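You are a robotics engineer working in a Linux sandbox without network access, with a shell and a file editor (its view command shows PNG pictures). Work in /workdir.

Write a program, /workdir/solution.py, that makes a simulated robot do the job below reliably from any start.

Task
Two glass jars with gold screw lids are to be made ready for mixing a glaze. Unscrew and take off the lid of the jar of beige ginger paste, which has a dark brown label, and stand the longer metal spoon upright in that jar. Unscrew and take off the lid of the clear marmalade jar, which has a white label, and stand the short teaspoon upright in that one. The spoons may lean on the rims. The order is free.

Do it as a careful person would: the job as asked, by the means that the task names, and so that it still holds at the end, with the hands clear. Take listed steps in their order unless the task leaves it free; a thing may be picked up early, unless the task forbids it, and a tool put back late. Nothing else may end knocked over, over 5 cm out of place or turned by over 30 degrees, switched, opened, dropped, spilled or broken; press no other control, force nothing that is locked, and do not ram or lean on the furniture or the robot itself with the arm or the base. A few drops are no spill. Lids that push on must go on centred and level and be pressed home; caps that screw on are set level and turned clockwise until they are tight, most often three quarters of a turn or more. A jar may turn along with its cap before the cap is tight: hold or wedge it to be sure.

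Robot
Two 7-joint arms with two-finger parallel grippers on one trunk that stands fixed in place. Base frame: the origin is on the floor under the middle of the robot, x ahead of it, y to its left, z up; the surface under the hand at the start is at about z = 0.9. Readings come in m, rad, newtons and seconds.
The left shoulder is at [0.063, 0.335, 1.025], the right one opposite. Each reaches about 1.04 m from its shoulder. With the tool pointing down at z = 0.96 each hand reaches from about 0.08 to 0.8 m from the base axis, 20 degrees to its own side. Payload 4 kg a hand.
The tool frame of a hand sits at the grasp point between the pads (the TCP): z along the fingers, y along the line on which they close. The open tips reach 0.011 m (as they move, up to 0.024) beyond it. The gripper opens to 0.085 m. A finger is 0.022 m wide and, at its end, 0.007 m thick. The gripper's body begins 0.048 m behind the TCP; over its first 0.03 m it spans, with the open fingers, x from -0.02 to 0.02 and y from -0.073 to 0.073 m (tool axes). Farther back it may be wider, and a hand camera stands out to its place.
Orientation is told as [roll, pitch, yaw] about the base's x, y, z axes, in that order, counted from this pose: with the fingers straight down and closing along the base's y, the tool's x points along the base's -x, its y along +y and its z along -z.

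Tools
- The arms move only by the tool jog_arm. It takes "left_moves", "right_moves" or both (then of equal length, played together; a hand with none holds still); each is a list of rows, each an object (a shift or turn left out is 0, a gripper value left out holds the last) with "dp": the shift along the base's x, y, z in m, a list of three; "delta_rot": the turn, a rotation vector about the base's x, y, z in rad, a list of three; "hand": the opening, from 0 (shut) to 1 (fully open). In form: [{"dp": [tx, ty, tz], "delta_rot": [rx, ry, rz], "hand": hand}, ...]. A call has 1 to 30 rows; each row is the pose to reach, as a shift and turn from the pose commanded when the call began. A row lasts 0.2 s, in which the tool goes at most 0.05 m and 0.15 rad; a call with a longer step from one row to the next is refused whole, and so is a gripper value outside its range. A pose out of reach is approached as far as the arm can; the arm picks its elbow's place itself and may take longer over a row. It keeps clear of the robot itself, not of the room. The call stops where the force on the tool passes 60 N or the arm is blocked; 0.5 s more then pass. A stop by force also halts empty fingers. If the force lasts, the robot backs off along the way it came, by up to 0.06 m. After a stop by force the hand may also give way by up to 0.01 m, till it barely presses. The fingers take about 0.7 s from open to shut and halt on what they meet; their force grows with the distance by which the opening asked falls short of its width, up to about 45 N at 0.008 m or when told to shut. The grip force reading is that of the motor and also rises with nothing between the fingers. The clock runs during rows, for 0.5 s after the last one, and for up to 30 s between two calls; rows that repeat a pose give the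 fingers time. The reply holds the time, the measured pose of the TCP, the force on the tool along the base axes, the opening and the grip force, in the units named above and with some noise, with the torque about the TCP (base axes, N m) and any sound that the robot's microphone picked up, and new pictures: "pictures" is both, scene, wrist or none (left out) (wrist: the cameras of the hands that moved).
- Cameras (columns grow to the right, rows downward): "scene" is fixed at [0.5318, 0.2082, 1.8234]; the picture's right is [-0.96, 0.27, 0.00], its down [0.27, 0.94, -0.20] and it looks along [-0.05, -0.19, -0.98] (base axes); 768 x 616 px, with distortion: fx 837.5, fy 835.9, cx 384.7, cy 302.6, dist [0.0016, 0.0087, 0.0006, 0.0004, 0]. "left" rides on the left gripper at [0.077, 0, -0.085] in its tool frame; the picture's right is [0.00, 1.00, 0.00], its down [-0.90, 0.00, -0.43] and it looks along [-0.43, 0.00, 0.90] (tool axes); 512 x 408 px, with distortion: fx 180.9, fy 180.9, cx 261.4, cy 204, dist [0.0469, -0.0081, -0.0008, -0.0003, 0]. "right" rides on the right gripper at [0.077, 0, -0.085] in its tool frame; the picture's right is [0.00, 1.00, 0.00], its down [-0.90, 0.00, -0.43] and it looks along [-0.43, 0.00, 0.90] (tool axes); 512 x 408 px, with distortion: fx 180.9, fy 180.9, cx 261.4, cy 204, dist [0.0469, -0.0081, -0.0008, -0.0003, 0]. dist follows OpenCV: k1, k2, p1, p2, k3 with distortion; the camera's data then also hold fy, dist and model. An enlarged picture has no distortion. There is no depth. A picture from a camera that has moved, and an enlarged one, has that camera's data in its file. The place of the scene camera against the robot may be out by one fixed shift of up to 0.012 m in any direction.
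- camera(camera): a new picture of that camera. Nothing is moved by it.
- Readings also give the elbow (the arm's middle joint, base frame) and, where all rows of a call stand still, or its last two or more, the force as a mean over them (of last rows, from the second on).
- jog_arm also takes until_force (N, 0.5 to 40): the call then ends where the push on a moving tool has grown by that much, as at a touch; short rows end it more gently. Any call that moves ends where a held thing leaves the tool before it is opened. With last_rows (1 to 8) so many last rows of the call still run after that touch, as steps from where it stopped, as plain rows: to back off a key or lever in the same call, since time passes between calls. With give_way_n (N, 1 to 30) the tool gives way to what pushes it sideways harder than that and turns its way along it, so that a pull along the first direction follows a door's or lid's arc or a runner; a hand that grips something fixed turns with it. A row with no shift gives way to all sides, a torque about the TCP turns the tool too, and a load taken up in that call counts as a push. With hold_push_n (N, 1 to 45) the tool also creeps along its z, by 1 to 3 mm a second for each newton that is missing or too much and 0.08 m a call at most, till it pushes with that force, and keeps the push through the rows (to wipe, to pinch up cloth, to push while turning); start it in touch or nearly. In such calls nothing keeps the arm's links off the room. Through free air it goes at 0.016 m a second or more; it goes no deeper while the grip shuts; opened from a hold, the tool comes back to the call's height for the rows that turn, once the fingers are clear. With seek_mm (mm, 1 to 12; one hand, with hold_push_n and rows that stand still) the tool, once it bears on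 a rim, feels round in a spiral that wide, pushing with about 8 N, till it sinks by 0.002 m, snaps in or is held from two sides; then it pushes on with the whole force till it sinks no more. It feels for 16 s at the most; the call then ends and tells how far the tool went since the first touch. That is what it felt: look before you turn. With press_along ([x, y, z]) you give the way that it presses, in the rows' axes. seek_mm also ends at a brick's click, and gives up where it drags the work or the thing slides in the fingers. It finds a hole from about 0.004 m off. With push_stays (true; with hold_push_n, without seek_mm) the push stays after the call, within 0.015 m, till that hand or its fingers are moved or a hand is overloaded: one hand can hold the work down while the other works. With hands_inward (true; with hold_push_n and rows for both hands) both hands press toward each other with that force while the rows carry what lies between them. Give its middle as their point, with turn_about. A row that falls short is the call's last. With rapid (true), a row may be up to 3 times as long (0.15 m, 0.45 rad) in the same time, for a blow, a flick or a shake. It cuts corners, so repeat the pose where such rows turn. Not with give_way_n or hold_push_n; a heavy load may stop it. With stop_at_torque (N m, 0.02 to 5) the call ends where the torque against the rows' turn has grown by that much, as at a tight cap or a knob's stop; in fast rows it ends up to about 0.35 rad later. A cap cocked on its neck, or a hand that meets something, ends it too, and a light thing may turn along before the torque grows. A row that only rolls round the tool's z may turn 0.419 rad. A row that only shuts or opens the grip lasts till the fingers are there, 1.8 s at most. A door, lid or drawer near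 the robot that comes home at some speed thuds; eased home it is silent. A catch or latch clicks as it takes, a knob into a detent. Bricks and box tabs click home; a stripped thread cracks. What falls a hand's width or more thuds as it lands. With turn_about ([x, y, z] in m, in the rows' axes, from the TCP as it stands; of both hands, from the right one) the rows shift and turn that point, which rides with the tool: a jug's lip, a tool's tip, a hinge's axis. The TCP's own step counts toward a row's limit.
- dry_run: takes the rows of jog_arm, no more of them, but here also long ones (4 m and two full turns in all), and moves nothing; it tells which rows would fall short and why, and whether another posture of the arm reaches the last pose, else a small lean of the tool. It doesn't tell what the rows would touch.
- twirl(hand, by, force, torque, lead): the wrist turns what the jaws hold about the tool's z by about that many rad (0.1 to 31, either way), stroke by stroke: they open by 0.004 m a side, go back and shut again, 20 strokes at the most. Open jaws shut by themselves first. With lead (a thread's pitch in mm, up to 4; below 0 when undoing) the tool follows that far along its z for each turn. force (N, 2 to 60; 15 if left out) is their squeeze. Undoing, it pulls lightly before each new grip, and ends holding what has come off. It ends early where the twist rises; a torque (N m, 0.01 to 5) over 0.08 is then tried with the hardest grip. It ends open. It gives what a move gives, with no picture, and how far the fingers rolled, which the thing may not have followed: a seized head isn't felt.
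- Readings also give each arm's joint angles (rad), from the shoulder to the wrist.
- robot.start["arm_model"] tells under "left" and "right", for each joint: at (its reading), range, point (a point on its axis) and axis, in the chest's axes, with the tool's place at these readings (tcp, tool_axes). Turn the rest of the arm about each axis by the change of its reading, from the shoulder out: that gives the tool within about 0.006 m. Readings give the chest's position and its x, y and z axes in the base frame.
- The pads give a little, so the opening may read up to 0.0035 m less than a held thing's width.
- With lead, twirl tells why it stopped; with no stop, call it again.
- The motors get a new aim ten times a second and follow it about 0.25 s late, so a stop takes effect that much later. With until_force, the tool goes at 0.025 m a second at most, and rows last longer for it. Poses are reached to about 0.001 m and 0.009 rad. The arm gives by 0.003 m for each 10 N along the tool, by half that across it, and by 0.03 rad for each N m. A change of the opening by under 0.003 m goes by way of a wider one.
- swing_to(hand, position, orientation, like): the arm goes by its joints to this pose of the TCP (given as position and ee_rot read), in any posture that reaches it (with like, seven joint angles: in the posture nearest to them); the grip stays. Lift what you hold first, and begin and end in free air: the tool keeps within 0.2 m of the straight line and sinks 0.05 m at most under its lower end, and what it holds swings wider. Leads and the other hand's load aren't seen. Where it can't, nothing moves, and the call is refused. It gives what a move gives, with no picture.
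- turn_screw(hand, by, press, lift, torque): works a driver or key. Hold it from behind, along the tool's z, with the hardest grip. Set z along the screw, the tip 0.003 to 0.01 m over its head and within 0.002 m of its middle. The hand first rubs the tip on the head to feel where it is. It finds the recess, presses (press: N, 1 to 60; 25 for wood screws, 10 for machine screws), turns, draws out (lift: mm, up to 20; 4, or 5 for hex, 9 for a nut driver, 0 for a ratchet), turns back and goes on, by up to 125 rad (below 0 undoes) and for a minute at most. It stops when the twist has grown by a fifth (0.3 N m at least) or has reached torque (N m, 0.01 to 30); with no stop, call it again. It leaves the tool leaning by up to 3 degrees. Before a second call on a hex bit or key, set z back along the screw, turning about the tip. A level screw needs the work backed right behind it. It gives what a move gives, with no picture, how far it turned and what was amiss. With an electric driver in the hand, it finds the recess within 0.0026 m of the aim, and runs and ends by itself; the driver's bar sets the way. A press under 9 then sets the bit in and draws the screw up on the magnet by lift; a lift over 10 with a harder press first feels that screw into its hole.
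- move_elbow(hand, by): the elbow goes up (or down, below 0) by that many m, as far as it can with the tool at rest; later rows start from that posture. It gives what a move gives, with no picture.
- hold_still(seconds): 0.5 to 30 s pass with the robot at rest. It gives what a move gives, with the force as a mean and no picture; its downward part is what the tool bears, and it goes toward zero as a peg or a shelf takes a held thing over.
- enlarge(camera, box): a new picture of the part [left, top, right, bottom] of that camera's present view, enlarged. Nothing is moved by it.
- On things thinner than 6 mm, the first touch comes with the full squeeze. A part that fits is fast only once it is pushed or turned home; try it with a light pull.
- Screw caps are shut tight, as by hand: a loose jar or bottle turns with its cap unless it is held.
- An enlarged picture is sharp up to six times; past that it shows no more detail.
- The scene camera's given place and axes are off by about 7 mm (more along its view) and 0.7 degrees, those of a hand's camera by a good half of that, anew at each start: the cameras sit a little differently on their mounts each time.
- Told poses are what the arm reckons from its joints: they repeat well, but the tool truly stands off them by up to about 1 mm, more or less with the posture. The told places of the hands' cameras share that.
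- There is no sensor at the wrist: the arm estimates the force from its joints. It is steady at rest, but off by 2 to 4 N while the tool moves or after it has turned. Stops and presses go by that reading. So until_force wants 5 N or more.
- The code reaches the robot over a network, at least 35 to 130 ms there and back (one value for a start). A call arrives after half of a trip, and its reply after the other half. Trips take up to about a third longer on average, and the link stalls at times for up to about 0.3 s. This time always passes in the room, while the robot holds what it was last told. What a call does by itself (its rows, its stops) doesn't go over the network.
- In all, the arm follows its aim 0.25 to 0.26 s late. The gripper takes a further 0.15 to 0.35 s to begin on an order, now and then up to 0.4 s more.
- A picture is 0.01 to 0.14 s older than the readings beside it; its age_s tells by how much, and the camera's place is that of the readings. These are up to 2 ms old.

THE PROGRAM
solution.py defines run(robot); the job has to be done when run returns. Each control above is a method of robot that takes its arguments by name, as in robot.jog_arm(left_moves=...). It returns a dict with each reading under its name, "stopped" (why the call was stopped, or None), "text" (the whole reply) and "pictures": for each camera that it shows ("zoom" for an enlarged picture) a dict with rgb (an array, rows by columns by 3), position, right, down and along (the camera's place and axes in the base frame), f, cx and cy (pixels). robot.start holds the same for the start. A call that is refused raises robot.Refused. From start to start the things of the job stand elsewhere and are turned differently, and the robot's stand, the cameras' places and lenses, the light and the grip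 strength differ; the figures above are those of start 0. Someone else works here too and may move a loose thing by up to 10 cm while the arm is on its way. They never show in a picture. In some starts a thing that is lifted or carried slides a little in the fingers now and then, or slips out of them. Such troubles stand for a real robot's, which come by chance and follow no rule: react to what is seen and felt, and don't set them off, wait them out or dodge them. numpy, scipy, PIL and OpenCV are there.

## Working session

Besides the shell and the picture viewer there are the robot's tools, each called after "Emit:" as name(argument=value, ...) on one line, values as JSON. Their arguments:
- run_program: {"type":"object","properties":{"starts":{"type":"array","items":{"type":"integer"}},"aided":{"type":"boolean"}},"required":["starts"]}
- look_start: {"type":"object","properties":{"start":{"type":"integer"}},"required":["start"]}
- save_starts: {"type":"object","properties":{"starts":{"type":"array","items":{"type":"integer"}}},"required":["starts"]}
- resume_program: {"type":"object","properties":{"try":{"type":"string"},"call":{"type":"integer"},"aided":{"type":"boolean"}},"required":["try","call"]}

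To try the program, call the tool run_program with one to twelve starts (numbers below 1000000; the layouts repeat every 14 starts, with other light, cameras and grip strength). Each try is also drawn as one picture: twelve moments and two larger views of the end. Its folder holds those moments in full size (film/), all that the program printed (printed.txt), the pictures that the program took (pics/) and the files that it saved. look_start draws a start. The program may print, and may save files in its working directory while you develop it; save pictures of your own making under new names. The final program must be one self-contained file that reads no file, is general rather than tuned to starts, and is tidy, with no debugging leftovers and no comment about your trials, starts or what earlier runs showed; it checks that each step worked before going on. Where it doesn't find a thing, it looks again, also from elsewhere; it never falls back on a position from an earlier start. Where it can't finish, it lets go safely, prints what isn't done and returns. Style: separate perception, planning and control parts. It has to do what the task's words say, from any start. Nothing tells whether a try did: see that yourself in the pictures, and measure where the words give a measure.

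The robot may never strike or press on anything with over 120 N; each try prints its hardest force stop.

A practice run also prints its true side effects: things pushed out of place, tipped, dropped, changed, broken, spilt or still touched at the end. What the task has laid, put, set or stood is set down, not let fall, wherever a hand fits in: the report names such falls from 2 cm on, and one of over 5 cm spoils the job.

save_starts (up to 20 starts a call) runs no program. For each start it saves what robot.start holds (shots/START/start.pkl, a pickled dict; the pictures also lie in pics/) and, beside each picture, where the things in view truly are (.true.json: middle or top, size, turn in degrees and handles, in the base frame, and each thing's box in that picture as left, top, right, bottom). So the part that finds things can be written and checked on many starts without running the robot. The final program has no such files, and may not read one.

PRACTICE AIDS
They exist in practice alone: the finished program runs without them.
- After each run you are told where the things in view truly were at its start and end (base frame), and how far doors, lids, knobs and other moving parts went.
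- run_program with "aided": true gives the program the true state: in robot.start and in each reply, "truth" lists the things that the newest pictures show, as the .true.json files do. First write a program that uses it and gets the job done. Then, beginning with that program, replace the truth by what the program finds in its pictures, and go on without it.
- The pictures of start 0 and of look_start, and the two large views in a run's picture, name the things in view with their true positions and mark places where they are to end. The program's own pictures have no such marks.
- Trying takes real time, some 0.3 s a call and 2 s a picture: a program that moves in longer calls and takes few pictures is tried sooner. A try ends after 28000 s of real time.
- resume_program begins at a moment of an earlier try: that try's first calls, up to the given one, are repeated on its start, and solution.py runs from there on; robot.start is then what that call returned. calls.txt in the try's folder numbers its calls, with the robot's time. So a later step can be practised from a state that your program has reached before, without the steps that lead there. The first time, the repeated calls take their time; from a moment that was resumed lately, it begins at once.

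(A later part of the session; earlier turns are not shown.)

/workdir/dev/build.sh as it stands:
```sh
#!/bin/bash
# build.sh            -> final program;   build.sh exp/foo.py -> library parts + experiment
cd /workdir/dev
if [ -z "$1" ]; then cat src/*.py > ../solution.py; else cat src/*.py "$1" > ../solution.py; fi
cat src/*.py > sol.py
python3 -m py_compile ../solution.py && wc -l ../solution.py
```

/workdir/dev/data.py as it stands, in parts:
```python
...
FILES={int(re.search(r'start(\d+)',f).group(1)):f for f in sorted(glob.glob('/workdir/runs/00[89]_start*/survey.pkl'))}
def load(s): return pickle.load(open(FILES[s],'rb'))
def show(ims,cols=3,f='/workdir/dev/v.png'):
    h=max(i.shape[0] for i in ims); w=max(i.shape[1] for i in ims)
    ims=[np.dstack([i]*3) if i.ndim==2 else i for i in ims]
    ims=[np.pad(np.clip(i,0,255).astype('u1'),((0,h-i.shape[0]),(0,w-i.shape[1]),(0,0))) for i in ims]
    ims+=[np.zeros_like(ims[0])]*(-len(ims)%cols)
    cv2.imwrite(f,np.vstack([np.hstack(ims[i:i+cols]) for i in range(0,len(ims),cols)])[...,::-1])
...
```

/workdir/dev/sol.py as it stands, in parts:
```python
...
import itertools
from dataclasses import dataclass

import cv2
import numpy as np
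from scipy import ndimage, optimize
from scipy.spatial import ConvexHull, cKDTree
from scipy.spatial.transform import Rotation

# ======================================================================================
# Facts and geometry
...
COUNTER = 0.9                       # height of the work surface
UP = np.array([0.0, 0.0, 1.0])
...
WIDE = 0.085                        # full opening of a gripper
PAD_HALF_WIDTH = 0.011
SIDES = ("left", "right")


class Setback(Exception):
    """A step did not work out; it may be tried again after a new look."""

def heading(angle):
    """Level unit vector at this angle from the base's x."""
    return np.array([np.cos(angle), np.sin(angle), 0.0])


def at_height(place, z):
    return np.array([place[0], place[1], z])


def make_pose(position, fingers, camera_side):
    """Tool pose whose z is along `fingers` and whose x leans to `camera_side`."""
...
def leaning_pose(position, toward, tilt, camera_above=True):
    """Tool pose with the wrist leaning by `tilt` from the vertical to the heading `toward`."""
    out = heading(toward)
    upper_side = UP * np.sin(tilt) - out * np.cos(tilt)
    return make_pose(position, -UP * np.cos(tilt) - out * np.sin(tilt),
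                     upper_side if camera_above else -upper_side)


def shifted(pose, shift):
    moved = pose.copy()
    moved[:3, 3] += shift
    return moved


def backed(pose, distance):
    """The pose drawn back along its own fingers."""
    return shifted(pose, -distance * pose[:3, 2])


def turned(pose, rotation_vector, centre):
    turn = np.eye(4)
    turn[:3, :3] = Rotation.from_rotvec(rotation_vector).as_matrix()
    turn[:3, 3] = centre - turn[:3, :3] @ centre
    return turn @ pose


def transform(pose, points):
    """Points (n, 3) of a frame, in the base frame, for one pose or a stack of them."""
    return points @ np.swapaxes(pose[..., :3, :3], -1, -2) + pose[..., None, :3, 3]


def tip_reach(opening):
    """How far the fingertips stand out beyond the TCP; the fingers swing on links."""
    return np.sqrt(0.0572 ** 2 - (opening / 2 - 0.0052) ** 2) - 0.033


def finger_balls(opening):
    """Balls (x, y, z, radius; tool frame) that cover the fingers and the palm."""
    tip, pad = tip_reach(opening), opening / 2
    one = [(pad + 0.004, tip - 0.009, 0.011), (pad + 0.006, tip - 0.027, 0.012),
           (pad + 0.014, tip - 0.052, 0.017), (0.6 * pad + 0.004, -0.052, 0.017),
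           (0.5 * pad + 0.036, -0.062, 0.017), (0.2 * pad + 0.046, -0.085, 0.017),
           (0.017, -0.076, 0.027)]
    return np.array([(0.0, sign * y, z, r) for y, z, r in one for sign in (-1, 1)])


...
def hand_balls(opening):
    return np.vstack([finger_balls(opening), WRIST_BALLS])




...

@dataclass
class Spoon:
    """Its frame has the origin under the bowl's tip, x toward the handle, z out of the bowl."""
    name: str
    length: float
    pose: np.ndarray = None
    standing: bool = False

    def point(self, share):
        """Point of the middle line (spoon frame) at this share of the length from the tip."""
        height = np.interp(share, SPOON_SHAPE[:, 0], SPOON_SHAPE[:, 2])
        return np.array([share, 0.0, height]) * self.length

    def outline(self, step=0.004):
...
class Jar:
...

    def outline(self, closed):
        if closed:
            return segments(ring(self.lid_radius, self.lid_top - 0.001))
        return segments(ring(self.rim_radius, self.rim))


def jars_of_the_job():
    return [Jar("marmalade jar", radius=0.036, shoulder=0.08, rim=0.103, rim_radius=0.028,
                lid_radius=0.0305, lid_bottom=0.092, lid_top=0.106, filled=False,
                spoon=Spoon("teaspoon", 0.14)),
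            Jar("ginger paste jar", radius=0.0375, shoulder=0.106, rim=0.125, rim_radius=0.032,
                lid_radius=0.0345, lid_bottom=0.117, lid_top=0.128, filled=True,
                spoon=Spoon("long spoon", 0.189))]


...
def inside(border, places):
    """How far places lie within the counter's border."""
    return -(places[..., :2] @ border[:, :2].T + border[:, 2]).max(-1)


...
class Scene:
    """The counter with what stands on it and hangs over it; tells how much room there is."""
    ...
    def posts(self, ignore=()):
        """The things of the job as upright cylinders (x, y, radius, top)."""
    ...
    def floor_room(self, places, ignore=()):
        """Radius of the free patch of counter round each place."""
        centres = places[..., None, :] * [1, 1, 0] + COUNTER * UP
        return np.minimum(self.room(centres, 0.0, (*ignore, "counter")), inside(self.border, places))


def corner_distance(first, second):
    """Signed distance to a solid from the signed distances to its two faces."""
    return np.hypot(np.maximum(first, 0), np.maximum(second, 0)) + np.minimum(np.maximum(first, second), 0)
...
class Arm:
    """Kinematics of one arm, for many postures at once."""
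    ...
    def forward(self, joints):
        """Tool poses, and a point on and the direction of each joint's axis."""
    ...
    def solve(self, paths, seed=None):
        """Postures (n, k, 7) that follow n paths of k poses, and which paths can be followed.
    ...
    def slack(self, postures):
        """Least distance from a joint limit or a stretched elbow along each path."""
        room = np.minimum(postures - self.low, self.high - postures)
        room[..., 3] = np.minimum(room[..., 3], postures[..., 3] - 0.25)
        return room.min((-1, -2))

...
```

Emit:
run_program(starts=[0,6], aided=true)

```text
start 0: the program ran to its end; ended at 155 s after 107 calls; force stops 0; side effects: none; picture: runs/010_start0/film.png
truly, at the start (base frame, m): ginger paste jar middle [0.586, -0.057, 0.962], turned 157.0 degrees; spoon middle [0.495, 0.267, 0.909], turned -5.0 degrees; orange marmalade jar middle [0.376, -0.042, 0.951], turned 160.0 degrees; teaspoon middle [0.437, 0.046, 0.907], turned 2.0 degrees; batter tub lid middle [0.473, -0.385, 1.105], turned -90.0 degrees; yellow citrus reamer middle [0.574, -0.187, 1.03], turned -90.0 degrees; lid middle [0.376, -0.042, 0.999], turned 160.0 degrees; batter tub middle [0.473, -0.385, 1.003], turned -90.0 degrees; juicer cup middle [0.566, -0.187, 0.961], turned -90.0 degrees; gold jar lid middle [0.586, -0.057, 1.022], turned 157.0 degrees; steel milk jug middle [0.669, -0.236, 0.947], turned -150.0 degrees; hand soap pump middle [0.725, -0.036, 1.091], slid to -0.0 (shut 0.0, open 0.012); front lid clip middle [0.788, -0.116, 1.1], turned to 0.0 degrees (shut 0.0, open 110.0); spare tub lid middle [0.627, -0.559, 1.107], turned -90.0 degrees; hand soap bottle middle [0.733, -0.04,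 0.986], turned -65.0 degrees; spare tub middle [0.627, -0.562, 1.004], turned -90.0 degrees
truly, at the end (base frame, m): ginger paste jar middle [0.586, -0.057, 0.962], turned 157.0 degrees; spoon middle [0.519, 0.011, 0.909], turned 88.0 degrees; ginger jar top [0.586, -0.057, 0.905], turned 157.0 degrees; orange marmalade jar middle [0.376, -0.042, 0.951], turned 160.0 degrees; teaspoon middle [0.489, 0.043, 0.907], turned 88.0 degrees; jam jar top [0.376, -0.042, 0.904], turned 160.0 degrees; batter tub lid middle [0.473, -0.385, 1.105], turned -90.0 degrees; batter tub middle [0.473, -0.385, 1.003], turned -90.0 degrees; yellow citrus reamer middle [0.574, -0.187, 1.03], turned -90.0 degrees; spare tub lid middle [0.627, -0.559, 1.107], turned -90.0 degrees; lid middle [0.376, -0.042, 0.999], turned 160.0 degrees; juicer cup middle [0.566, -0.187, 0.961], turned -90.0 degrees; spare tub middle [0.627, -0.562, 1.004], turned -90.0 degrees; gold jar lid middle [0.586, -0.057, 1.022], turned 157.0 degrees
truly, parts that move: hand soap pump slides from 0 (shut) to 12 (open) mm: -0 at the start, -0 to -0 on the way, -0 at the end; front lid clip turns from 0 (shut) to 110 (open) degrees: 0 at the start, 0 to 0 on the way, 0 at the end; left lid clip turns from 0 (shut) to 110 (open) degrees: 0 at the start, 0 to 0 on the way, 0 at the end
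era toward handle False
  at 51 err(spoon frame) [ 0. -0. -0.] yaw 90.0 90 tilt 29 28 gap 0.0063 F [0.2 0.5 2.8] 
  pinch 53 err(spoon frame) [-1. -0. -3.] yaw 90.0 90 tilt 31 28 gap 0.0039 F [2.5 1.4 3.2] 
  LF [ 0.  -0.7  0.2]
  let go 54 err(spoon frame) [-0. -0. -3.] yaw 90.0 90 tilt 32 29 gap 0.0036 F [ 3.7 -0.7 -0.3] 
  backed 55 err(spoon frame) [-1. -0. -3.] yaw 90.0 90 tilt 32 29 gap 0.0039 F [ 2.1 -1.7  0.4] 
  hang 71 err(spoon frame) [ 0.  0. -3.] yaw -89.0 41 tilt 93 90 gap 0.0039 F [ 2.5 -0.8  0.4] 
  carry 72 err(spoon frame) [-0.  1. -3.] yaw -90.0 -106 tilt 93 90 gap 0.0039 F [1.1 0.  1.7] 
  carry 74 err(spoon frame) [-0.  1. -4.] yaw -88.0 -41 tilt 93 90 gap 0.0039 F [-1.4  1.   2.2] 
  tip z 0.8995485140299858 [-1.7  0.6  1. ]
  touch 76 err(spoon frame) [ 0.  0. -3.] yaw -90.0 -67 tilt 93 90 gap 0.0039 F [-1.7  0.6  1. ] 
  end {'name': 'teaspoon', 'centre': [0.494, 0.036, 0.907], 'size': [0.14, 0.029, 0.014], 'yaw': 89.0, 'tilt': 18, 'foot_top_z': [0.896, 0.919], 'handles': [[0.493, 0.017, 0.907]]}
spoon camera on bowl side True
  grip 100 err(spoon frame) [-0.  1.  0.] yaw -5.0 -5 tilt 1 0 gap 0.0072 F [0.  0.3 5.1] 
  lift 101 err(spoon frame) [-0.  1. -0.] yaw -5.0 -5 tilt 1 0 gap 0.0072 F [0.4 0.8 2.6] 
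  up 103 err(spoon frame) [-0.  0.  0.] yaw -5.0 -5 tilt 1 0 gap 0.0072 F [0.8 0.7 3. ] 
  offer 108 err(spoon frame) [ 0.  0. -0.] yaw 90.0 90 tilt 29 29 gap 0.0072 F [-0.2  0.1  3. ] 
  taker [ True] 1 -1 camera toward handle True
  at 120 err(spoon frame) [0. 0. 0.] yaw 90.0 90 tilt 29 29 gap 0.0072 F [0.1 0.6 3.6] 
  pinch 121 err(spoon frame) [-0. -0. -2.] yaw 90.0 90 tilt 29 29 gap 0.0036 F [ 5.2 -1.9 -1. ] 
  LF [0.1 0.5 2.2]
  let go 123 err(spoon frame) [ 0. -0. -2.] yaw 90.0 90 tilt 30 29 gap 0.0036 F [ 1.1 -2.8 -2.8] 
  backed 124 err(spoon frame) [ 0. -0. -2.] yaw 90.0 90 tilt 30 29 gap 0.0036 F [ 1.9 -1.4 -1.9] 
  hang 138 err(spoon frame) [-0. -1. -1.] yaw -109.0 -106 tilt 91 90 gap 0.0036 F [ 2.8 -2.1 -1.9] 
  carry 140 err(spoon frame) [-0. -0. -2.] yaw -109.0 -123 tilt 91 90 gap 0.0036 F [ 1.8 -1.3 -2.9] 
  carry 141 err(spoon frame) [ 0. -0. -2.] yaw -109.0 -123 tilt 91 90 gap 0.0036 F [ 2.4 -3.  -4.5] 
  tip z 0.9041564462233123 [0.  1.2 0.7]
  touch 143 err(spoon frame) [ 0. -1. -2.] yaw -105.0 29 tilt 91 90 gap 0.0036 F [0.  1.2 0.7] 
  end {'name': 'spoon', 'centre': [0.519, 0.011, 0.909], 'size': [0.189, 0.039, 0.018], 'yaw': 88.0, 'tilt': 4, 'foot_top_z': [0.898, 0.919], 'handles': [[0.518, -0.015, 0.908]]}

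start 6: the program ran to its end; ended at 106 s after 74 calls; force stops 0; side effects: none; picture: runs/010_start6/film.png
truly, at the start (base frame, m): ginger paste jar middle [0.673, 0.009, 0.962], turned 105.0 degrees; spoon middle [0.498, 0.28, 0.909], turned 113.0 degrees; ginger jar top [0.673, 0.009, 0.905], turned 105.0 degrees; orange marmalade jar middle [0.346, -0.189, 0.951], turned 30.0 degrees; teaspoon middle [0.353, -0.002, 0.907], turned 126.0 degrees; jam jar top [0.346, -0.189, 0.904], turned 30.0 degrees; lid middle [0.346, -0.189, 0.999], turned 30.0 degrees; batter tub lid middle [0.473, -0.435, 1.105], turned -90.0 degrees; yellow citrus reamer middle [0.574, -0.237, 1.03], turned -90.0 degrees; batter tub middle [0.473, -0.435, 1.003], turned -90.0 degrees; juicer cup middle [0.566, -0.236, 0.961], turned -90.0 degrees; hand soap pump middle [0.725, -0.086, 1.091], slid to -0.0 (shut 0.0, open 0.012); steel milk jug middle [0.669, -0.286, 0.947], turned -150.0 degrees; gold jar lid middle [0.673, 0.009, 1.022], turned 105.0 degrees; front lid clip middle [0.788, -0.166, 1.1], turned to 0.0 degrees (shut 0.0, open 110.0); hand soap bottle middle [0.733, -0.09, 0.986], turned -65.0 degrees
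truly, at the end (base frame, m): ginger paste jar middle [0.673, 0.009, 0.962], turned 105.0 degrees; spoon middle [0.511, 0.118, 0.909], turned 94.0 degrees; ginger jar top [0.673, 0.009, 0.905], turned 105.0 degrees; orange marmalade jar middle [0.346, -0.189, 0.951], turned 30.0 degrees; teaspoon middle [0.483, 0.037, 0.907], turned 79.0 degrees; batter tub lid middle [0.473, -0.435, 1.105], turned -90.0 degrees; batter tub middle [0.473, -0.435, 1.003], turned -90.0 degrees; lid middle [0.346, -0.189, 0.999], turned 30.0 degrees; yellow citrus reamer middle [0.574, -0.237, 1.03], turned -90.0 degrees; gold jar lid middle [0.673, 0.009, 1.022], turned 105.0 degrees; juicer cup middle [0.566, -0.236, 0.961], turned -90.0 degrees; spare tub lid middle [0.627, -0.609, 1.107], turned -90.0 degrees; hand soap pump middle [0.725, -0.086, 1.091], slid to -0.0 (shut 0.0, open 0.012)
truly, parts that move: hand soap pump slides from 0 (shut) to 12 (open) mm: -0 at the start, -0 to -0 on the way, -0 at the end; front lid clip turns from 0 (shut) to 110 (open) degrees: 0 at the start, 0 to 0 on the way, 0 at the end; left lid clip turns from 0 (shut) to 110 (open) degrees: 0 at the start, 0 to 0 on the way, 0 at the end
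teaspoon camera on bowl side False
  grip 31 err(spoon frame) [ 0. -1.  1.] yaw 125.0 126 tilt 2 0 gap 0.0065 F [ 0.2 -0.1  3.5] 
  lift 33 err(spoon frame) [ 0. -2.  1.] yaw 125.0 126 tilt 2 0 gap 0.0065 F [ 1.4 -2.5  2.5] 
  up 35 err(spoon frame) [ 0. -1.  1.] yaw 125.0 126 tilt 2 0 gap 0.0065 F [-0.8 -2.5  2.8] 
  offer 41 err(spoon frame) [1. 0. 1.] yaw 89.0 90 tilt 29 29 gap 0.0065 F [ 0.4 -0.8  1.5] 
  taker [ True] 1 1 camera toward handle False
  at 54 err(spoon frame) [ 1. -0.  1.] yaw 89.0 90 tilt 29 29 gap 0.0065 F [1.4 0.9 1.7] 
  pinch 56 err(spoon frame) [ 1. -0. -3.] yaw 90.0 90 tilt 31 28 gap 0.004 F [-0.6  4.1  5.9] 
  LF [ 0.2 -0.8 -0.4]
  let go 57 err(spoon frame) [ 1. -0. -4.] yaw 90.0 90 tilt 32 29 gap 0.004 F [0.3 1.7 2.9] 
  backed 58 err(spoon frame) [ 0. -1. -4.] yaw 90.0 90 tilt 32 29 gap 0.004 F [-0.9  3.8  2.7] 
  hang 67 err(spoon frame) [ 1. -0. -4.] yaw -90.0 -180 tilt 93 90 gap 0.004 F [ 1.4  1.  -0.6] 
  carry 68 err(spoon frame) [-0. -0. -4.] yaw -90.0 101 tilt 93 90 gap 0.004 F [1.5 1.3 0.5] 
  carry 69 err(spoon frame) [ 0. -1. -3.] yaw -91.0 -135 tilt 93 90 gap 0.004 F [1.8 1.4 0.5] 
  tip z 0.8997626969951579 [0.4 0.  0.6]
  touch 72 err(spoon frame) [ 0. -1. -3.] yaw -87.0 21 tilt 93 90 gap 0.004 F [0.4 0.  0.6] 
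  end {'name': 'teaspoon', 'centre': [0.484, 0.038, 0.907], 'size': [0.14, 0.029, 0.014], 'yaw': 79.0, 'tilt': 18, 'foot_top_z': [0.896, 0.919], 'handles': [[0.48, 0.019, 0.907]]}
spoon camera on bowl side True
  grip 102 err(spoon frame) [ 0. -0.  0.] yaw 113.0 113 tilt 0 0 gap 0.0071 F [-0.5  0.   3.7] 
  lift 103 err(spoon frame) [-0. -1. -0.] yaw 113.0 113 tilt 0 0 gap 0.0071 F [1.  0.6 1.4] 
  up 105 err(spoon frame) [ 154.  -52. -200.] yaw 94.0 113 tilt 17 0 gap 0.0 F [-0.5  1.1  2. ] stopped in row 6 (left hand): the held thing left the tool; 
go failed left [ True] stopped (left hand): the held thing left the tool; the commanded pose is now the measured one
```

```bash
cd /workdir
python3 - <<'E'
import sys; sys.path.insert(0,'dev')
from data import *
D=pickle.load(open('runs/010_start0/ho.pkl','rb'))
print([x['tag']+x['side'][0] for x in D['shots']])
sel=[x for x in D['shots'] if x['tag'].startswith('teasp') and 'hover0.05' not in x['tag']]
ims=[]
for x in sel:
    im=x['pic']['rgb'].copy(); cv2.putText(im,x['tag']+' '+x['side'],(5,400),0,0.6,(255,0,0),2); ims.append(im)
show(ims[:9],3)
E
```

```text
['teaspoon hover0.1l', 'teaspoon hover0.05l', 'teaspoon hover0.02l', 'teaspoon downl', 'teaspoon liftl', 'teaspoon offerl', 'teaspoon prer', 'teaspoon atr', 'teaspoon watchl', 'teaspoon hangl', 'teaspoon hangr', 'spoon hover0.1l', 'spoon hover0.05l', 'spoon hover0.02l', 'spoon downl', 'spoon liftl', 'spoon offerl', 'spoon prer', 'spoon atr', 'spoon watchl', 'spoon hangl', 'spoon hangr']
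```

View /workdir/dev/v.png

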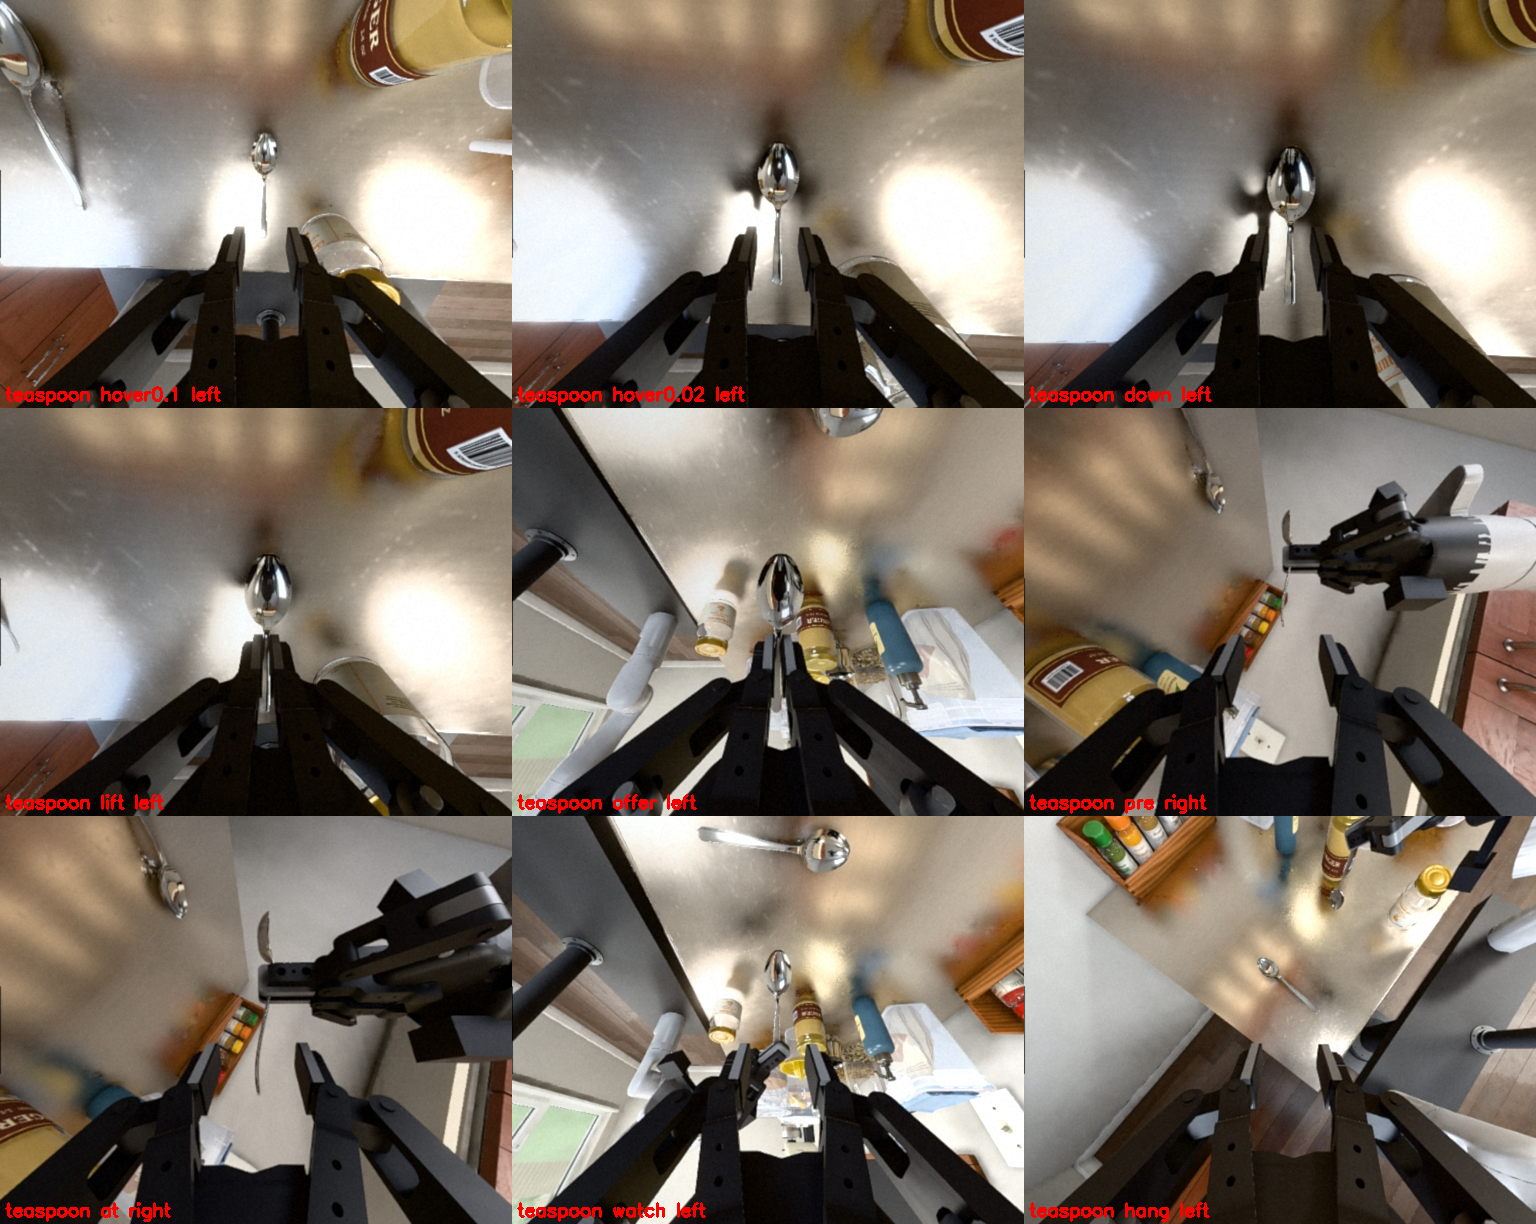

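```bash
cd /workdir/dev; python3 - <<'E'
import re
p='src/00_head.py'; s=open(p).read()
s=s.replace("from dataclasses import dataclass\n","from dataclasses import dataclass, replace\n")
s=s.replace("from scipy import ndimage, optimize\nfrom scipy.spatial import ConvexHull, cKDTree\n","from scipy import ndimage\nfrom scipy.sparse.csgraph import dijkstra\nfrom scipy.spatial import ConvexHull, cKDTree\nfrom scipy.spatial.distance import cdist\n")
s=s.replace('''PAD_HALF_WIDTH = 0.011
SIDES = ("left", "right")
''','''PAD_HALF_WIDTH = 0.011
PALM = (0.048, 0.02)                # how far its face lies behind the TCP, and its half width
CAMERA = np.array([0.077, 0.0, -0.085])  # place of a hand's camera in the tool frame
SIDES = ("left", "right")
OTHER = {"left": "right", "right": "left"}
''')
s=s.replace('''def at_height(''','''def mirrored(side, point):
    """A point given for the left arm, for the arm on this side."""
    return np.array(point) * (1, 1 if side == "left" else -1, 1)


def at_height(''')
s=s.replace('''def finger_balls(opening):''','''def tip_depth(axes, opening):
    """How far the lowest corner of the fingertips lies under the TCP of a tool with these axes."""
    x, y, z = axes[2, :3]
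    return PAD_HALF_WIDTH * abs(x) + (opening / 2 + 0.007) * abs(y) - tip_reach(opening) * z


def finger_balls(opening):''')
s=s.rstrip('\n')+'\n\n\n'
open(p,'w').write(s)

p='src/05_things.py'; s=open(p).read().strip('\n')+'\n'
s=s.replace('''def jars_of_the_job():''','''@dataclass
class Load:
    """A thing in a hand. The origin of its own frame is on the counter while it rests there."""
    name: str
    pose: np.ndarray        # in the tool frame
    own_balls: np.ndarray   # in its own frame
    tip_up: float = 0.0     # the slope at which the hand can bring it down to the counter

    def balls(self):
        return np.column_stack([transform(self.pose, self.own_balls[:, :3]), self.own_balls[:, 3]])


def jars_of_the_job():''')
s=s.replace('''    def outline(self, closed):''','''    def lid_balls(self):
        return np.array([[*(self.lid_radius - 0.01) * heading(angle) + 0.009 * UP, 0.012]
                         for angle in np.arange(8) * np.pi / 4])

    def outline(self, closed):''')
open(p,'w').write(s)

p='src/14_scene.py'; s=open(p).read()
s=s.replace('''def corner_distance(first, second):''','''class UnseenScene:
    """Before the first look, all that is ahead of the robot and well under its hands counts as taken."""

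    @staticmethod
    def room(centres, radii, ignore=()):
        return (corner_distance(0.25 - centres[..., 0], centres[..., 2] - COUNTER - 0.22) - radii).min(-1)


def corner_distance(first, second):''')
s=s.rstrip('\n')+'\n\n\n'
open(p,'w').write(s)
p='src/20_arm.py'; s=open(p).read().rstrip('\n')+'\n'; open(p,'w').write(s)
E
cat > src/22_planner.py <<'E'


@dataclass
class Way:
    """A run of tool poses for one hand, with the arm's posture and covering balls at each."""
    side: str
    poses: np.ndarray
    postures: np.ndarray
    centres: np.ndarray
    radii: np.ndarray
    cost: float


def gap_between(centres, radii, other_centres, other_radii):
    """Least gap from each set of balls (..., m) to all of some other balls."""
    other_radii = np.broadcast_to(other_radii, other_centres.shape[:-1]).ravel()
    gaps = cdist(centres.reshape(-1, 3), other_centres.reshape(-1, 3)) - other_radii
    return (gaps.min(1).reshape(centres.shape[:-1]) - radii).min(-1)


def crowding(room):
    """Cost of passing something with this much room."""
    return 0.008 / np.clip(room - 0.003, 0.001, 0.04)


def clear_of(ways, other):
    """Those ways that keep clear of a way of the other hand, cheapest first."""
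    gaps = [gap_between(way.centres, way.radii, other.centres, other.radii).min() for way in ways]
    return cheapest_first(replace(way, cost=way.cost + crowding(gap))
                          for way, gap in zip(ways, gaps) if gap > Planner.LEAST_ROOM)


def cheapest_first(ways):
    return sorted(ways, key=lambda way: way.cost)


def best_pair(firsts, seconds_for, purpose):
    """The cheapest pair of ways among the first few; `seconds_for` gives the partners of a way."""
    pairs = ((first, second) for first in firsts for second in seconds_for(first)[:1])
    pairs = list(itertools.islice(pairs, 25))
    if not pairs:
        raise Setback(f"there is no room to {purpose}")
    return min(pairs, key=lambda pair: pair[0].cost + pair[1].cost)


class Planner:
    """Finds ways and routes on which an arm keeps clear of the scene and of the other arm."""

    LEAST_ROOM = 0.006      # on ways, which are gone slowly and with a guard on the force
    ROUTE_ROOM = 0.02       # on routes between them

    def __init__(self, arms):
        self.arms, self.scene = arms, UnseenScene()
        self.variety = 0.0      # random share of the costs, so that a step is not tried alike twice
        self._random = np.random.default_rng(0)
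        self._bases = np.array([arm.shoulder - depth * UP for arm in arms.values()
                                for depth in (0, 0.07, 0.14, 0.21)])
        self.parked = {side: arm.solve(self.park_pose(side)[None, None])[0][0, 0]
                       for side, arm in arms.items()}

    @staticmethod
    def park_pose(side):
        return leaning_pose(mirrored(side, (0.35, 0.35, 1.24)), np.pi, 0.35)

    def _room(self, centres, radii, other_arm, touching=()):
        return np.minimum.reduce([self.scene.room(centres, radii, touching),
                                  gap_between(centres, radii, self._bases, 0.06),
                                  gap_between(centres, radii, *other_arm)])

    def ways(self, side, options, tool_balls, touching=(), near=None):
        """The options (cost, poses) that this hand can follow, cheapest first.

        It may come right up to the things named in `touching`. The other arm counts as parked.
        Postures like `near` are preferred."""
        costs, paths = (np.array(column) for column in zip(*options))
        centres, radii = transform(paths, tool_balls[:, :3]), tool_balls[:, 3]
        free = ((self.scene.room(centres, radii, touching).min(1) > self.LEAST_ROOM)
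                & (self.scene.room(centres, radii).min(1) > -0.003))
        if not free.any():
            return []
        arm, costs, paths = self.arms[side], costs[free], paths[free]
        postures, able = arm.solve(paths)
        centres, radii = arm.balls(postures.reshape(-1, 7), tool_balls)
        centres = centres.reshape(*paths.shape[:2], -1, 3)
        parked = self.arms[OTHER[side]].balls(self.parked[OTHER[side]][None], hand_balls(WIDE))
        room = self._room(centres, radii, parked, touching).min(1)
        travel = np.abs(postures[:, 0] - (self.parked[side] if near is None else near)).sum(1)
        costs = (costs + crowding(room) + 0.1 / np.maximum(arm.slack(postures), 0.01) + 0.04 * travel
                 + self.variety * self._random.random(len(costs)))
        return cheapest_first(Way(side, paths[index], postures[index], centres[index], radii, costs[index])
                              for index in np.flatnonzero(able & (room > self.LEAST_ROOM)))

    def route(self, side, start, goal, tool_balls, other_arm):
        """Postures to swing through from `start` to `goal`, the goal included."""
        arm = self.arms[side]
        ends = np.array([start, goal])
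        end_places = arm.forward(ends)[0][:, :3, 3]
        end_room = self._room(*arm.balls(ends, tool_balls), other_arm)
        nodes = np.vstack([ends, self.parked[side], *(self._postures_round(side, end) for end in ends)])
        levers = np.array([0.8, 0.8, 0.6, 0.6, 0.4, 0.4, 0.2])
        lengths = cdist(nodes * levers, nodes * levers, "cityblock") + 0.15

        def is_clear(first, second):
            postures = np.linspace(nodes[first], nodes[second], int(lengths[first, second] / 0.02))
            from_ends = cdist(arm.forward(postures)[0][:, :3, 3], end_places)
            wanted = np.minimum((end_room - 0.003 + 0.15 * from_ends).min(1), self.ROUTE_ROOM)
            return (self._room(*arm.balls(postures, tool_balls), other_arm) > wanted).all()

        while True:
            distances, following = dijkstra(lengths, indices=1, return_predecessors=True)
            if np.isinf(distances[0]):
                raise Setback(f"there is no free route for the {side} arm")
            stops = [0]
            while stops[-1] != 1:
                stops.append(following[stops[-1]])
            blocked = next((leg for leg in zip(stops, stops[1:]) if not is_clear(*leg)), None)
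            if blocked is None:
                return nodes[stops[1:]]
            lengths[blocked] = lengths[blocked[::-1]] = np.inf

    def _postures_round(self, side, posture):
        """Postures with the tool higher up, further back or further out than in this one."""
        pose = self.arms[side].forward(posture[None])[0][0]
        shifts = [(0, 0, 0.06), (0, 0, 0.13), (0, 0, 0.22), (-0.08, 0, 0.06), (-0.12, 0, 0.16),
                  (-0.2, 0, 0.25), (0, 0.12, 0.08), (-0.08, 0.2, 0.18)]
        poses = [shifted(pose, mirrored(side, shift)) for shift in shifts]
        poses += [shifted(backed(pose, distance), rise * UP) for distance in (0.05, 0.12) for rise in (0, 0.12)]
        postures, able = self.arms[side].solve(np.array(poses)[:, None], posture)
        return postures[able, 0]
E
cat > src/24_plans.py <<'E'


ALL_ROUND = np.radians(np.arange(0, 360, 15))
PICK_OPENING, TAKE_OPENING = 0.03, 0.05
NECK = 0.47                 # share of a spoon's length at which it stands high enough to be picked up
JAR_FLOOR = 0.005
SPOTS = np.array([(x, y, COUNTER) for x in np.arange(0.3, 0.8, 0.02) for y in np.arange(-0.45, 0.46, 0.02)])


def approach(grasp, *distances):
    return [backed(grasp, distance) for distance in distances] + [grasp]


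def plan_opening(planner, jar):
    """Ways for the hand that turns the lid and for the one that holds the jar.

    The turning way is: hover, grasp, three steps of one stroke, lid lifted."""
    holds, twists = [], []
    for toward, tilt, height in itertools.product(ALL_ROUND, np.radians([68, 76, 84]), (0.042, 0.058)):
        palm = PALM[0] * np.sin(tilt) - PALM[1] * np.cos(tilt)
        grasp = backed(leaning_pose(jar.place + height * UP, toward, tilt), max(jar.radius + 0.004 - palm, 0))
        holds.append((0.0, approach(grasp, 0.09, 0.06, 0.03)))
    for toward, tilt, stroke, camera_above in itertools.product(
            ALL_ROUND, np.radians([0, 15, 30, 45, 60]), np.radians([90, 60, 40]), (True, False)):
        grasp = leaning_pose(jar.place, toward, tilt, camera_above)
        grasp = shifted(grasp, (jar.lid_bottom - 0.003 + tip_depth(grasp, 2 * jar.lid_radius)) * UP)
        steps = [shifted(turned(grasp, angle * UP, jar.place), 0.0012 * angle * UP)
                 for angle in np.linspace(0, stroke, 4)]
        twists.append((tilt + 1.2 / stroke, [backed(grasp, 0.07), *steps, shifted(steps[-1], 0.035 * UP)]))
    holding, twisting = ({side: planner.ways(side, options, hand_balls(WIDE), [jar.name]) for side in SIDES}
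                         for options in (holds, twists))
    return best_pair(cheapest_first(twisting["left"] + twisting["right"]),
                     lambda twist: clear_of(holding[OTHER[twist.side]], twist), f"open the {jar.name}")


def plan_carrying(planner, jar, goal):
    """A way to carry the jar, unturned and just over the counter: two hovers, grasp, on the way, goal, off."""
    options = []
    for toward, tilt in itertools.product(ALL_ROUND, np.radians([15, 30, 45, 60])):
        grasp = leaning_pose(jar.place + (jar.lid_top - 0.029) * UP, toward, tilt)
        carry = [shifted(grasp, (goal - jar.place) * share) for share in (0.3, 0.6, 1)]
        options.append((0.0, [*approach(grasp, 0.08, 0.04), *carry, backed(carry[-1], 0.08)]))
    ways = cheapest_first(way for side in SIDES
                          for way in planner.ways(side, options, hand_balls(WIDE), [jar.name]))
    if not ways:
        raise Setback(f"there is no room to carry the {jar.name}")
    return ways[0]


def plan_work_spot(planner, jar):
    """A place to which the jar can be carried in a straight line, and where it can be opened."""
    shifts = SPOTS - jar.place
    lines = jar.place + shifts[:, None] * np.linspace(0, 1, 25)[:, None]
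    room = planner.scene.floor_room(lines, [jar.name]) - jar.radius
    least = room.min(1) - min(room[0, 0], 0.01)
    costs = (np.linalg.norm(shifts, axis=1) + np.abs(SPOTS[:, 0] - 0.5) - 2 * np.minimum(room[:, -1], 0.08)
             - 4 * np.minimum(room[:, :12], 0.02).mean(1))
    home, order = jar.place, np.argsort(costs)
    for spot in SPOTS[order[(least > -0.002)[order] & (room[order, -1] > 0.025)]][:24:3]:
        try:
            plan_carrying(planner, jar, spot)
            jar.place = spot
            plan_opening(planner, jar)
            return spot
        except Setback:
            continue
        finally:
            jar.place = home
    raise Setback(f"there is no place at which the {jar.name} can be opened")


def plan_putting_down(planner, side, tool, joints, load, keep_away):
    """A way to set a load on a free patch of counter, far from the places in `keep_away`: hover, down, off."""
    middle = at_height(load.own_balls[:, :3].mean(0), 0)
    radius = (np.linalg.norm(load.own_balls[:, :2] - middle[:2], axis=1) + load.own_balls[:, 3]).max()
    rest = shifted(turned(np.linalg.inv(load.pose), [0, -load.tip_up, 0], np.zeros(3)), -middle)
    balls = hand_balls(WIDE if load.name == "lid" else PICK_OPENING)
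    rest = shifted(rest, max((balls[:, 3] - transform(rest, balls[:, :3])[:, 2]).max() - 0.001, 0) * UP)
    room = planner.scene.floor_room(SPOTS) - radius
    costs = (2 * np.linalg.norm((SPOTS - tool[:3, 3])[:, :2], axis=1) + 3 * crowding(room)
             + 20 * np.maximum(0.13 - inside(planner.scene.border, SPOTS), 0))
    for place in keep_away:
        costs += 8 * np.maximum(0.2 - np.linalg.norm(SPOTS - place, axis=1), 0)
    options = []
    for index in [index for index in np.argsort(costs) if room[index] > 0.01][:120:2]:
        for angle in ALL_ROUND[::3]:
            down = shifted(turned(rest, angle * UP, np.zeros(3)), SPOTS[index])
            options.append((costs[index], [shifted(down, 0.05 * UP), down, backed(down, 0.06)]))
    ways = planner.ways(side, options, balls, ["counter"], joints) if options else []
    if not ways:
        raise Setback(f"there is no room to put the {load.name} down")
    return ways[0]


def plan_picks(planner, side, spoon):
    """Ways to take a lying spoon by the edges of its neck: three hovers, grasp, lifted."""
    neck = transform(spoon.pose, spoon.point(NECK)[None])[0]
    along = heading(np.arctan2(spoon.pose[1, 0], spoon.pose[0, 0]))
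    options = []
    for pitch, roll, camera_side in itertools.product(np.radians([0, -15, 15, -30, 30]),
                                                      np.radians([0, -12, 12]), (-1, 1)):
        grasp = turned(make_pose(neck, -UP, camera_side * along), pitch * np.cross(UP, along), neck)
        grasp = turned(grasp, roll * along, neck)
        depth = max(tip_depth(grasp, opening) for opening in (0.007, PICK_OPENING))
        grasp = backed(grasp, (neck[2] - depth - COUNTER - 0.0015) / grasp[2, 2])
        options.append((1.5 * abs(pitch) + 6 * abs(roll) + 0.3 * camera_side,
                        [*approach(grasp, 0.09, 0.05, 0.02), shifted(grasp, 0.04 * UP)]))
    return planner.ways(side, options, hand_balls(PICK_OPENING), [spoon.name, "counter"])


def end_pinch(spoon, slant, camera_out):
    """Tool pose (spoon frame) that pinches the handle's end flat, at a slant to the handle."""
    fingers = np.array([-np.cos(slant), np.sin(slant), 0.0])
    crossing = spoon.point(1 - 0.016 / spoon.length)
    return make_pose(crossing - 0.008 * fingers, fingers, np.array([1.0 if camera_out else -1.0, 0, 0]))


def upright(spoon, jar, facing):
    """Pose of the spoon standing on the jar's floor, with its bowl open to the heading `facing`."""
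    pose = make_pose(jar.place + JAR_FLOOR * UP, heading(facing), UP)
    return shifted(pose, -0.055 * spoon.length * heading(facing))


def plan_standings(planner, side, jar, pinch):
    """Ways to lower a pinched spoon into the jar: hover, bowl at the mouth, standing, off."""
    options = []
    for facing in ALL_ROUND:
        down = upright(jar.spoon, jar, facing) @ pinch
        over_rim = down[2, 3] - tip_depth(down, PICK_OPENING) - jar.top
        mouth = shifted(down, (jar.rim - JAR_FLOOR + 0.004) * UP)
        down = shifted(down, max(0.003 - over_rim, 0) * UP)
        options.append((0.0, [shifted(mouth, 0.025 * UP), mouth, down, backed(down, 0.07)]))
    return planner.ways(side, options, hand_balls(PICK_OPENING), [jar.name])


def plan_spoon(planner, jar):
    """The way to pick the spoon up, the other hand's pinch (slant, camera_out), and its way into the jar."""
    plans = []
    for side in SIDES:
        picks = plan_picks(planner, side, jar.spoon)
        for style in itertools.product(np.radians([20, 35, 50, 65]), (True, False)) if picks else ():
            for standing in plan_standings(planner, OTHER[side], jar, end_pinch(jar.spoon, *style))[:1]:
                plans.append((picks[0].cost + standing.cost + 0.5 * abs(style[0] - 0.7), picks[0], style, standing))
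    if not plans:
        raise Setback(f"there is no room to bring the {jar.spoon.name} into the {jar.name}")
    return min(plans, key=lambda plan: plan[0])[1:]


def plan_hand_over(planner, side, joints, load, spoon, style, standing):
    """Ways for the giving hand (offer, off) and the taking one (two hovers, pinch), low over free counter."""
    pinches = [end_pinch(spoon, sign * style[0], style[1]) for sign in (1, -1)]
    patch = np.minimum(planner.scene.floor_room(SPOTS), 0.15) + 0.3 * np.minimum(
        inside(planner.scene.border, SPOTS), 0.22)
    costs = 1.5 * np.linalg.norm(SPOTS[:, :2] - (0.5, 0), axis=1) - 8 * patch
    options = []
    for index, height, angle, dip in itertools.product(
            np.argsort(costs)[:40:10], (0.11, 0.17), ALL_ROUND[::2], np.radians([10, 40, 70])):
        pose = np.eye(4)
        pose[:3, :3] = Rotation.from_euler("yz", [-dip, angle]).as_matrix()
        pose[:3, 3] = SPOTS[index] + height * UP - pose[:3, :3] @ spoon.point(NECK)
        offer = pose @ np.linalg.inv(load.pose)
        options.append((costs[index] + 4 * height, [offer, backed(offer, 0.07)]))
    offers = planner.ways(side, options, np.vstack([hand_balls(PICK_OPENING), load.balls()]), near=joints)

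    def takings(offer):
        options = [(0.0, approach(offer.poses[0] @ load.pose @ pinch, 0.07, 0.035)) for pinch in pinches]
        ways = planner.ways(OTHER[side], options, hand_balls(TAKE_OPENING), near=standing.postures[0])
        bare = np.isin(np.arange(len(offer.radii)) - len(hand_balls(0)), range(len(load.own_balls)), invert=True)
        return clear_of(ways, replace(offer, centres=offer.centres[:, bare], radii=offer.radii[bare]))

    return best_pair(offers, takings, f"hand the {spoon.name} over")


def plan_watches(planner, side, jar):
    """Ways for a camera with a free sight of the jar's mouth: a pose, then four close beside it."""
    distance = 0.24
    sight = [(*CAMERA + reach * UP, 0.012) for reach in np.arange(0.04, distance - 0.07, 0.02)]
    options = []
    for toward, tilt in itertools.product(ALL_ROUND, np.radians([35, 50, 65])):
        pose = leaning_pose(at_height(jar.place, jar.top + 0.03), toward, tilt)
        pose = shifted(backed(pose, distance), -pose[:3, :3] @ CAMERA)
        beside = [(0.004, 0.018, 0), (0.018, 0.008, 0), (0.018, -0.01, 0), (0.002, -0.018, 0)]
        options.append((abs(tilt - 0.95), [pose] + [shifted(pose, pose[:3, :3] @ step) for step in beside]))
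    return planner.ways(side, options, np.vstack([hand_balls(WIDE), sight]))


def plan_watched_standing(planner, side, jar, load):
    """Ways for the hand that lowers the spoon and for the one that watches, best facing the bowl."""
    watches = plan_watches(planner, OTHER[side], jar)

    def partners(standing):
        face = (standing.poses[0] @ load.pose)[:3, 2]
        return clear_of([replace(watch, cost=watch.cost - 2 * abs(face @ watch.poses[0, :3, 2]))
                         for watch in watches], standing)

    return best_pair(plan_standings(planner, side, jar, np.linalg.inv(load.pose)), partners,
                     f"stand the {load.name} in the {jar.name}")
E
./build.sh
cat > t_plan.py <<'E'
from data import *
from sol import *
def desc(w,i):
    P=w.poses[i]; z=P[:3,2]
    return f"{w.side[0]}[dir {np.degrees(np.arctan2(-z[1],-z[0])):.0f} tilt {np.degrees(np.arccos(np.clip(-z[2],-1,1))):.0f} cam{'^' if P[2,0]>=-1e-6 else 'v'} c{w.cost:.1f}]"
def setup(s):
    D=load(s); cloud,border,jars=pickle.load(open(f'found{s}.pkl','rb'))
    J=jars_of_the_job()
    for a,b in zip(J,jars): a.place=b.place; a.spoon.pose=b.spoon.pose
    pl=Planner({k:Arm(D['start'],k) for k in SIDES}); pl.scene=Scene(cloud,border,J); return D,pl,J
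def rt(pl,side,a,b,balls,oq,ob=None):
    try: return len(pl.route(side,a,b,balls,pl.arms[OTHER[side]].balls(oq[None],hand_balls(WIDE) if ob is None else ob)))
    except Setback: return 'X'
def play(pl,J):
    P=pl.parked; W=hand_balls(WIDE)
    for jar in J:
        t=time.time(); line=f'  {jar.name[:4]} '; home=None
        try:
            try: tw,ho=plan_opening(pl,jar)
            except Setback:
                spot=plan_work_spot(pl,jar); c=plan_carrying(pl,jar,spot); line+=f'FETCH {spot[:2]} {desc(c,2)} r{rt(pl,c.side,P[c.side],c.postures[0],W,P[OTHER[c.side]])} '
                home=jar.place; jar.place=spot; tw,ho=plan_opening(pl,jar)
            st=Rotation.from_matrix(tw.poses[4,:3,:3]@tw.poses[1,:3,:3].T).magnitude()
            line+=f'tw {desc(tw,1)} s{np.degrees(st):.0f} ho {desc(ho,-1)} r{rt(pl,ho.side,P[ho.side],ho.postures[0],W,P[tw.side])}{rt(pl,tw.side,P[tw.side],tw.postures[0],W,ho.postures[-1])}'
            jar.closed=False; F=np.eye(4); F[:3,3]=jar.place+(jar.lid_bottom-.004)*UP
            ld=Load('lid',np.linalg.inv(tw.poses[1])@F,jar.lid_balls()); B=np.vstack([W,ld.balls()])
            line+=f'{rt(pl,ho.side,ho.postures[0],P[ho.side],W,tw.postures[-1],B)}'
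            away=[j.place for j in J if j.closed]+([home,(home+jar.place)/2] if home is not None else [])
            pd=plan_putting_down(pl,tw.side,tw.poses[-1],tw.postures[-1],ld,away); line+=f'{rt(pl,tw.side,tw.postures[-1],pd.postures[0],B,P[ho.side])}'
            jar.lid_place=at_height(pd.poses[1,:3,3],COUNTER); line+=f' lid{jar.lid_place[:2]}'
            if home is not None:
                d=jar.place-home; goal=home+d/np.linalg.norm(d)*.008; c=plan_carrying(pl,jar,goal); line+=f' back {desc(c,2)}'; jar.place=goal
            print(line,f'{time.time()-t:.0f}s'); t=time.time(); line='       '
            sp=jar.spoon; pick,style,stand=plan_spoon(pl,jar); g,k=pick.side,stand.side
            line+=f'pick {desc(pick,3)} r{rt(pl,g,P[g],pick.postures[0],hand_balls(.03),P[k])} slant {np.degrees(style[0]):.0f} {style[1]} '
            ld=Load(sp.name,np.linalg.inv(pick.poses[3])@sp.pose,sp.balls()); sp.pose=None; B=np.vstack([hand_balls(.007),ld.balls()])
            of,tk=plan_hand_over(pl,g,pick.postures[-1],ld,sp,style,stand); S=of.poses[0]@ld.pose
            line+=f'offer {of.poses[0,:3,3].round(2)} {desc(of,0)} {desc(tk,2)} r{rt(pl,g,pick.postures[-1],of.postures[0],B,P[k])}{rt(pl,k,P[k],tk.postures[0],hand_balls(.05),of.postures[0],B)}'
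            ld=Load(sp.name,np.linalg.inv(tk.poses[2])@S,sp.balls(),.45); B=np.vstack([hand_balls(.004),ld.balls()])
            line+=f'{rt(pl,g,of.postures[1],P[g],hand_balls(.03),tk.postures[2],B)}'
            sd,wa=plan_watched_standing(pl,k,jar,ld)
            line+=f' in {desc(sd,2)} w {desc(wa,0)} r{rt(pl,k,tk.postures[2],sd.postures[0],B,P[g])}{rt(pl,g,P[g],wa.postures[0],W,sd.postures[0],B)}'; sp.standing=True
            line+=f'{rt(pl,k,sd.postures[-1],P[k],hand_balls(.03),wa.postures[0])}'
        except Setback as e: line+=f' !!! {e}'
        print(line,f'{time.time()-t:.0f}s',flush=True)
if __name__=='__main__':
  for s in [int(a) for a in sys.argv[1:]] or FILES:
    D,pl,J=setup(s); print(s,'cupboard',pl.scene.cupboard); play(pl,J)
E
python3 t_plan.py 14 1
```

```text
1166 ../solution.py
14 cupboard [0.629 1.396]
  marm tw r[dir -180 tilt 0 cam^ c1.2] s90 ho l[dir -165 tilt 76 cam^ c1.8] r22X2 lid[0.44 0.13] 4s
       pick l[dir -180 tilt 0 cam^ c0.3] r1 slant 35 True offer [0.67 0.14 1.02] l[dir 120 tilt 70 camv c-0.5] r[dir -124 tilt 40 cam^ c0.9] r241 in r[dir -180 tilt 35 cam^ c0.5] w l[dir 75 tilt 65 cam^ c-0.7] r211 5s
  ging  !!! there is no place at which the ginger paste jar can be opened 1s
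1 cupboard [0.668 1.398]
  marm tw r[dir -180 tilt 0 cam^ c1.2] s90 ho l[dir -165 tilt 76 cam^ c1.7] r2122 lid[ 0.48 -0.19] 3s
       pick l[dir -180 tilt 0 cam^ c0.2] r1 slant 35 True offer [0.58 0.02 1.02] l[dir 90 tilt 70 camv c-0.5] r[dir -154 tilt 40 cam^ c0.7] r211 in r[dir 180 tilt 35 cam^ c0.5] w l[dir 75 tilt 65 cam^ c-0.7] r211 3s
  ging  !!! there is no place at which the ginger paste jar can be opened 0s
```

```bash
cd /workdir/dev; cat > t_scene.py <<'E'
from t_plan import *
def hmap(pl,J,D=None):
    sc=pl.scene; H=(sc.distance==0).sum(2)*5
    im=cv2.applyColorMap(np.clip(H,0,255).astype('u1'),cv2.COLORMAP_JET)[...,::-1].copy(); im[H==0]=255
    X,Y=np.meshgrid(np.arange(H.shape[0])*.005+sc.CORNER[0],np.arange(H.shape[1])*.005+sc.CORNER[1],indexing='ij')
    im[(inside(sc.border,np.dstack([X,Y]))<0)&(H==0)]=200
    k=3; im=cv2.resize(im,None,fx=k,fy=k,interpolation=cv2.INTER_NEAREST)
    for x,y,r,top in sc.posts(): cv2.circle(im,(int((y-sc.CORNER[1])/.005*k+1),int((x-sc.CORNER[0])/.005*k+1)),int(r/.005*k),(255,0,255),1)
    return im[::-1,::-1][60:-50,120:-60]
if __name__=='__main__':
    ims=[]
    for s in [int(a) for a in sys.argv[1:]]:
        D,pl,J=setup(s); im=hmap(pl,J).copy(); cv2.putText(im,str(s),(5,25),0,1,(0,0,0),2); ims.append(im)
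    show(ims,2)
E
python3 t_scene.py 14 1 10 16
```

```text
(no output)
```

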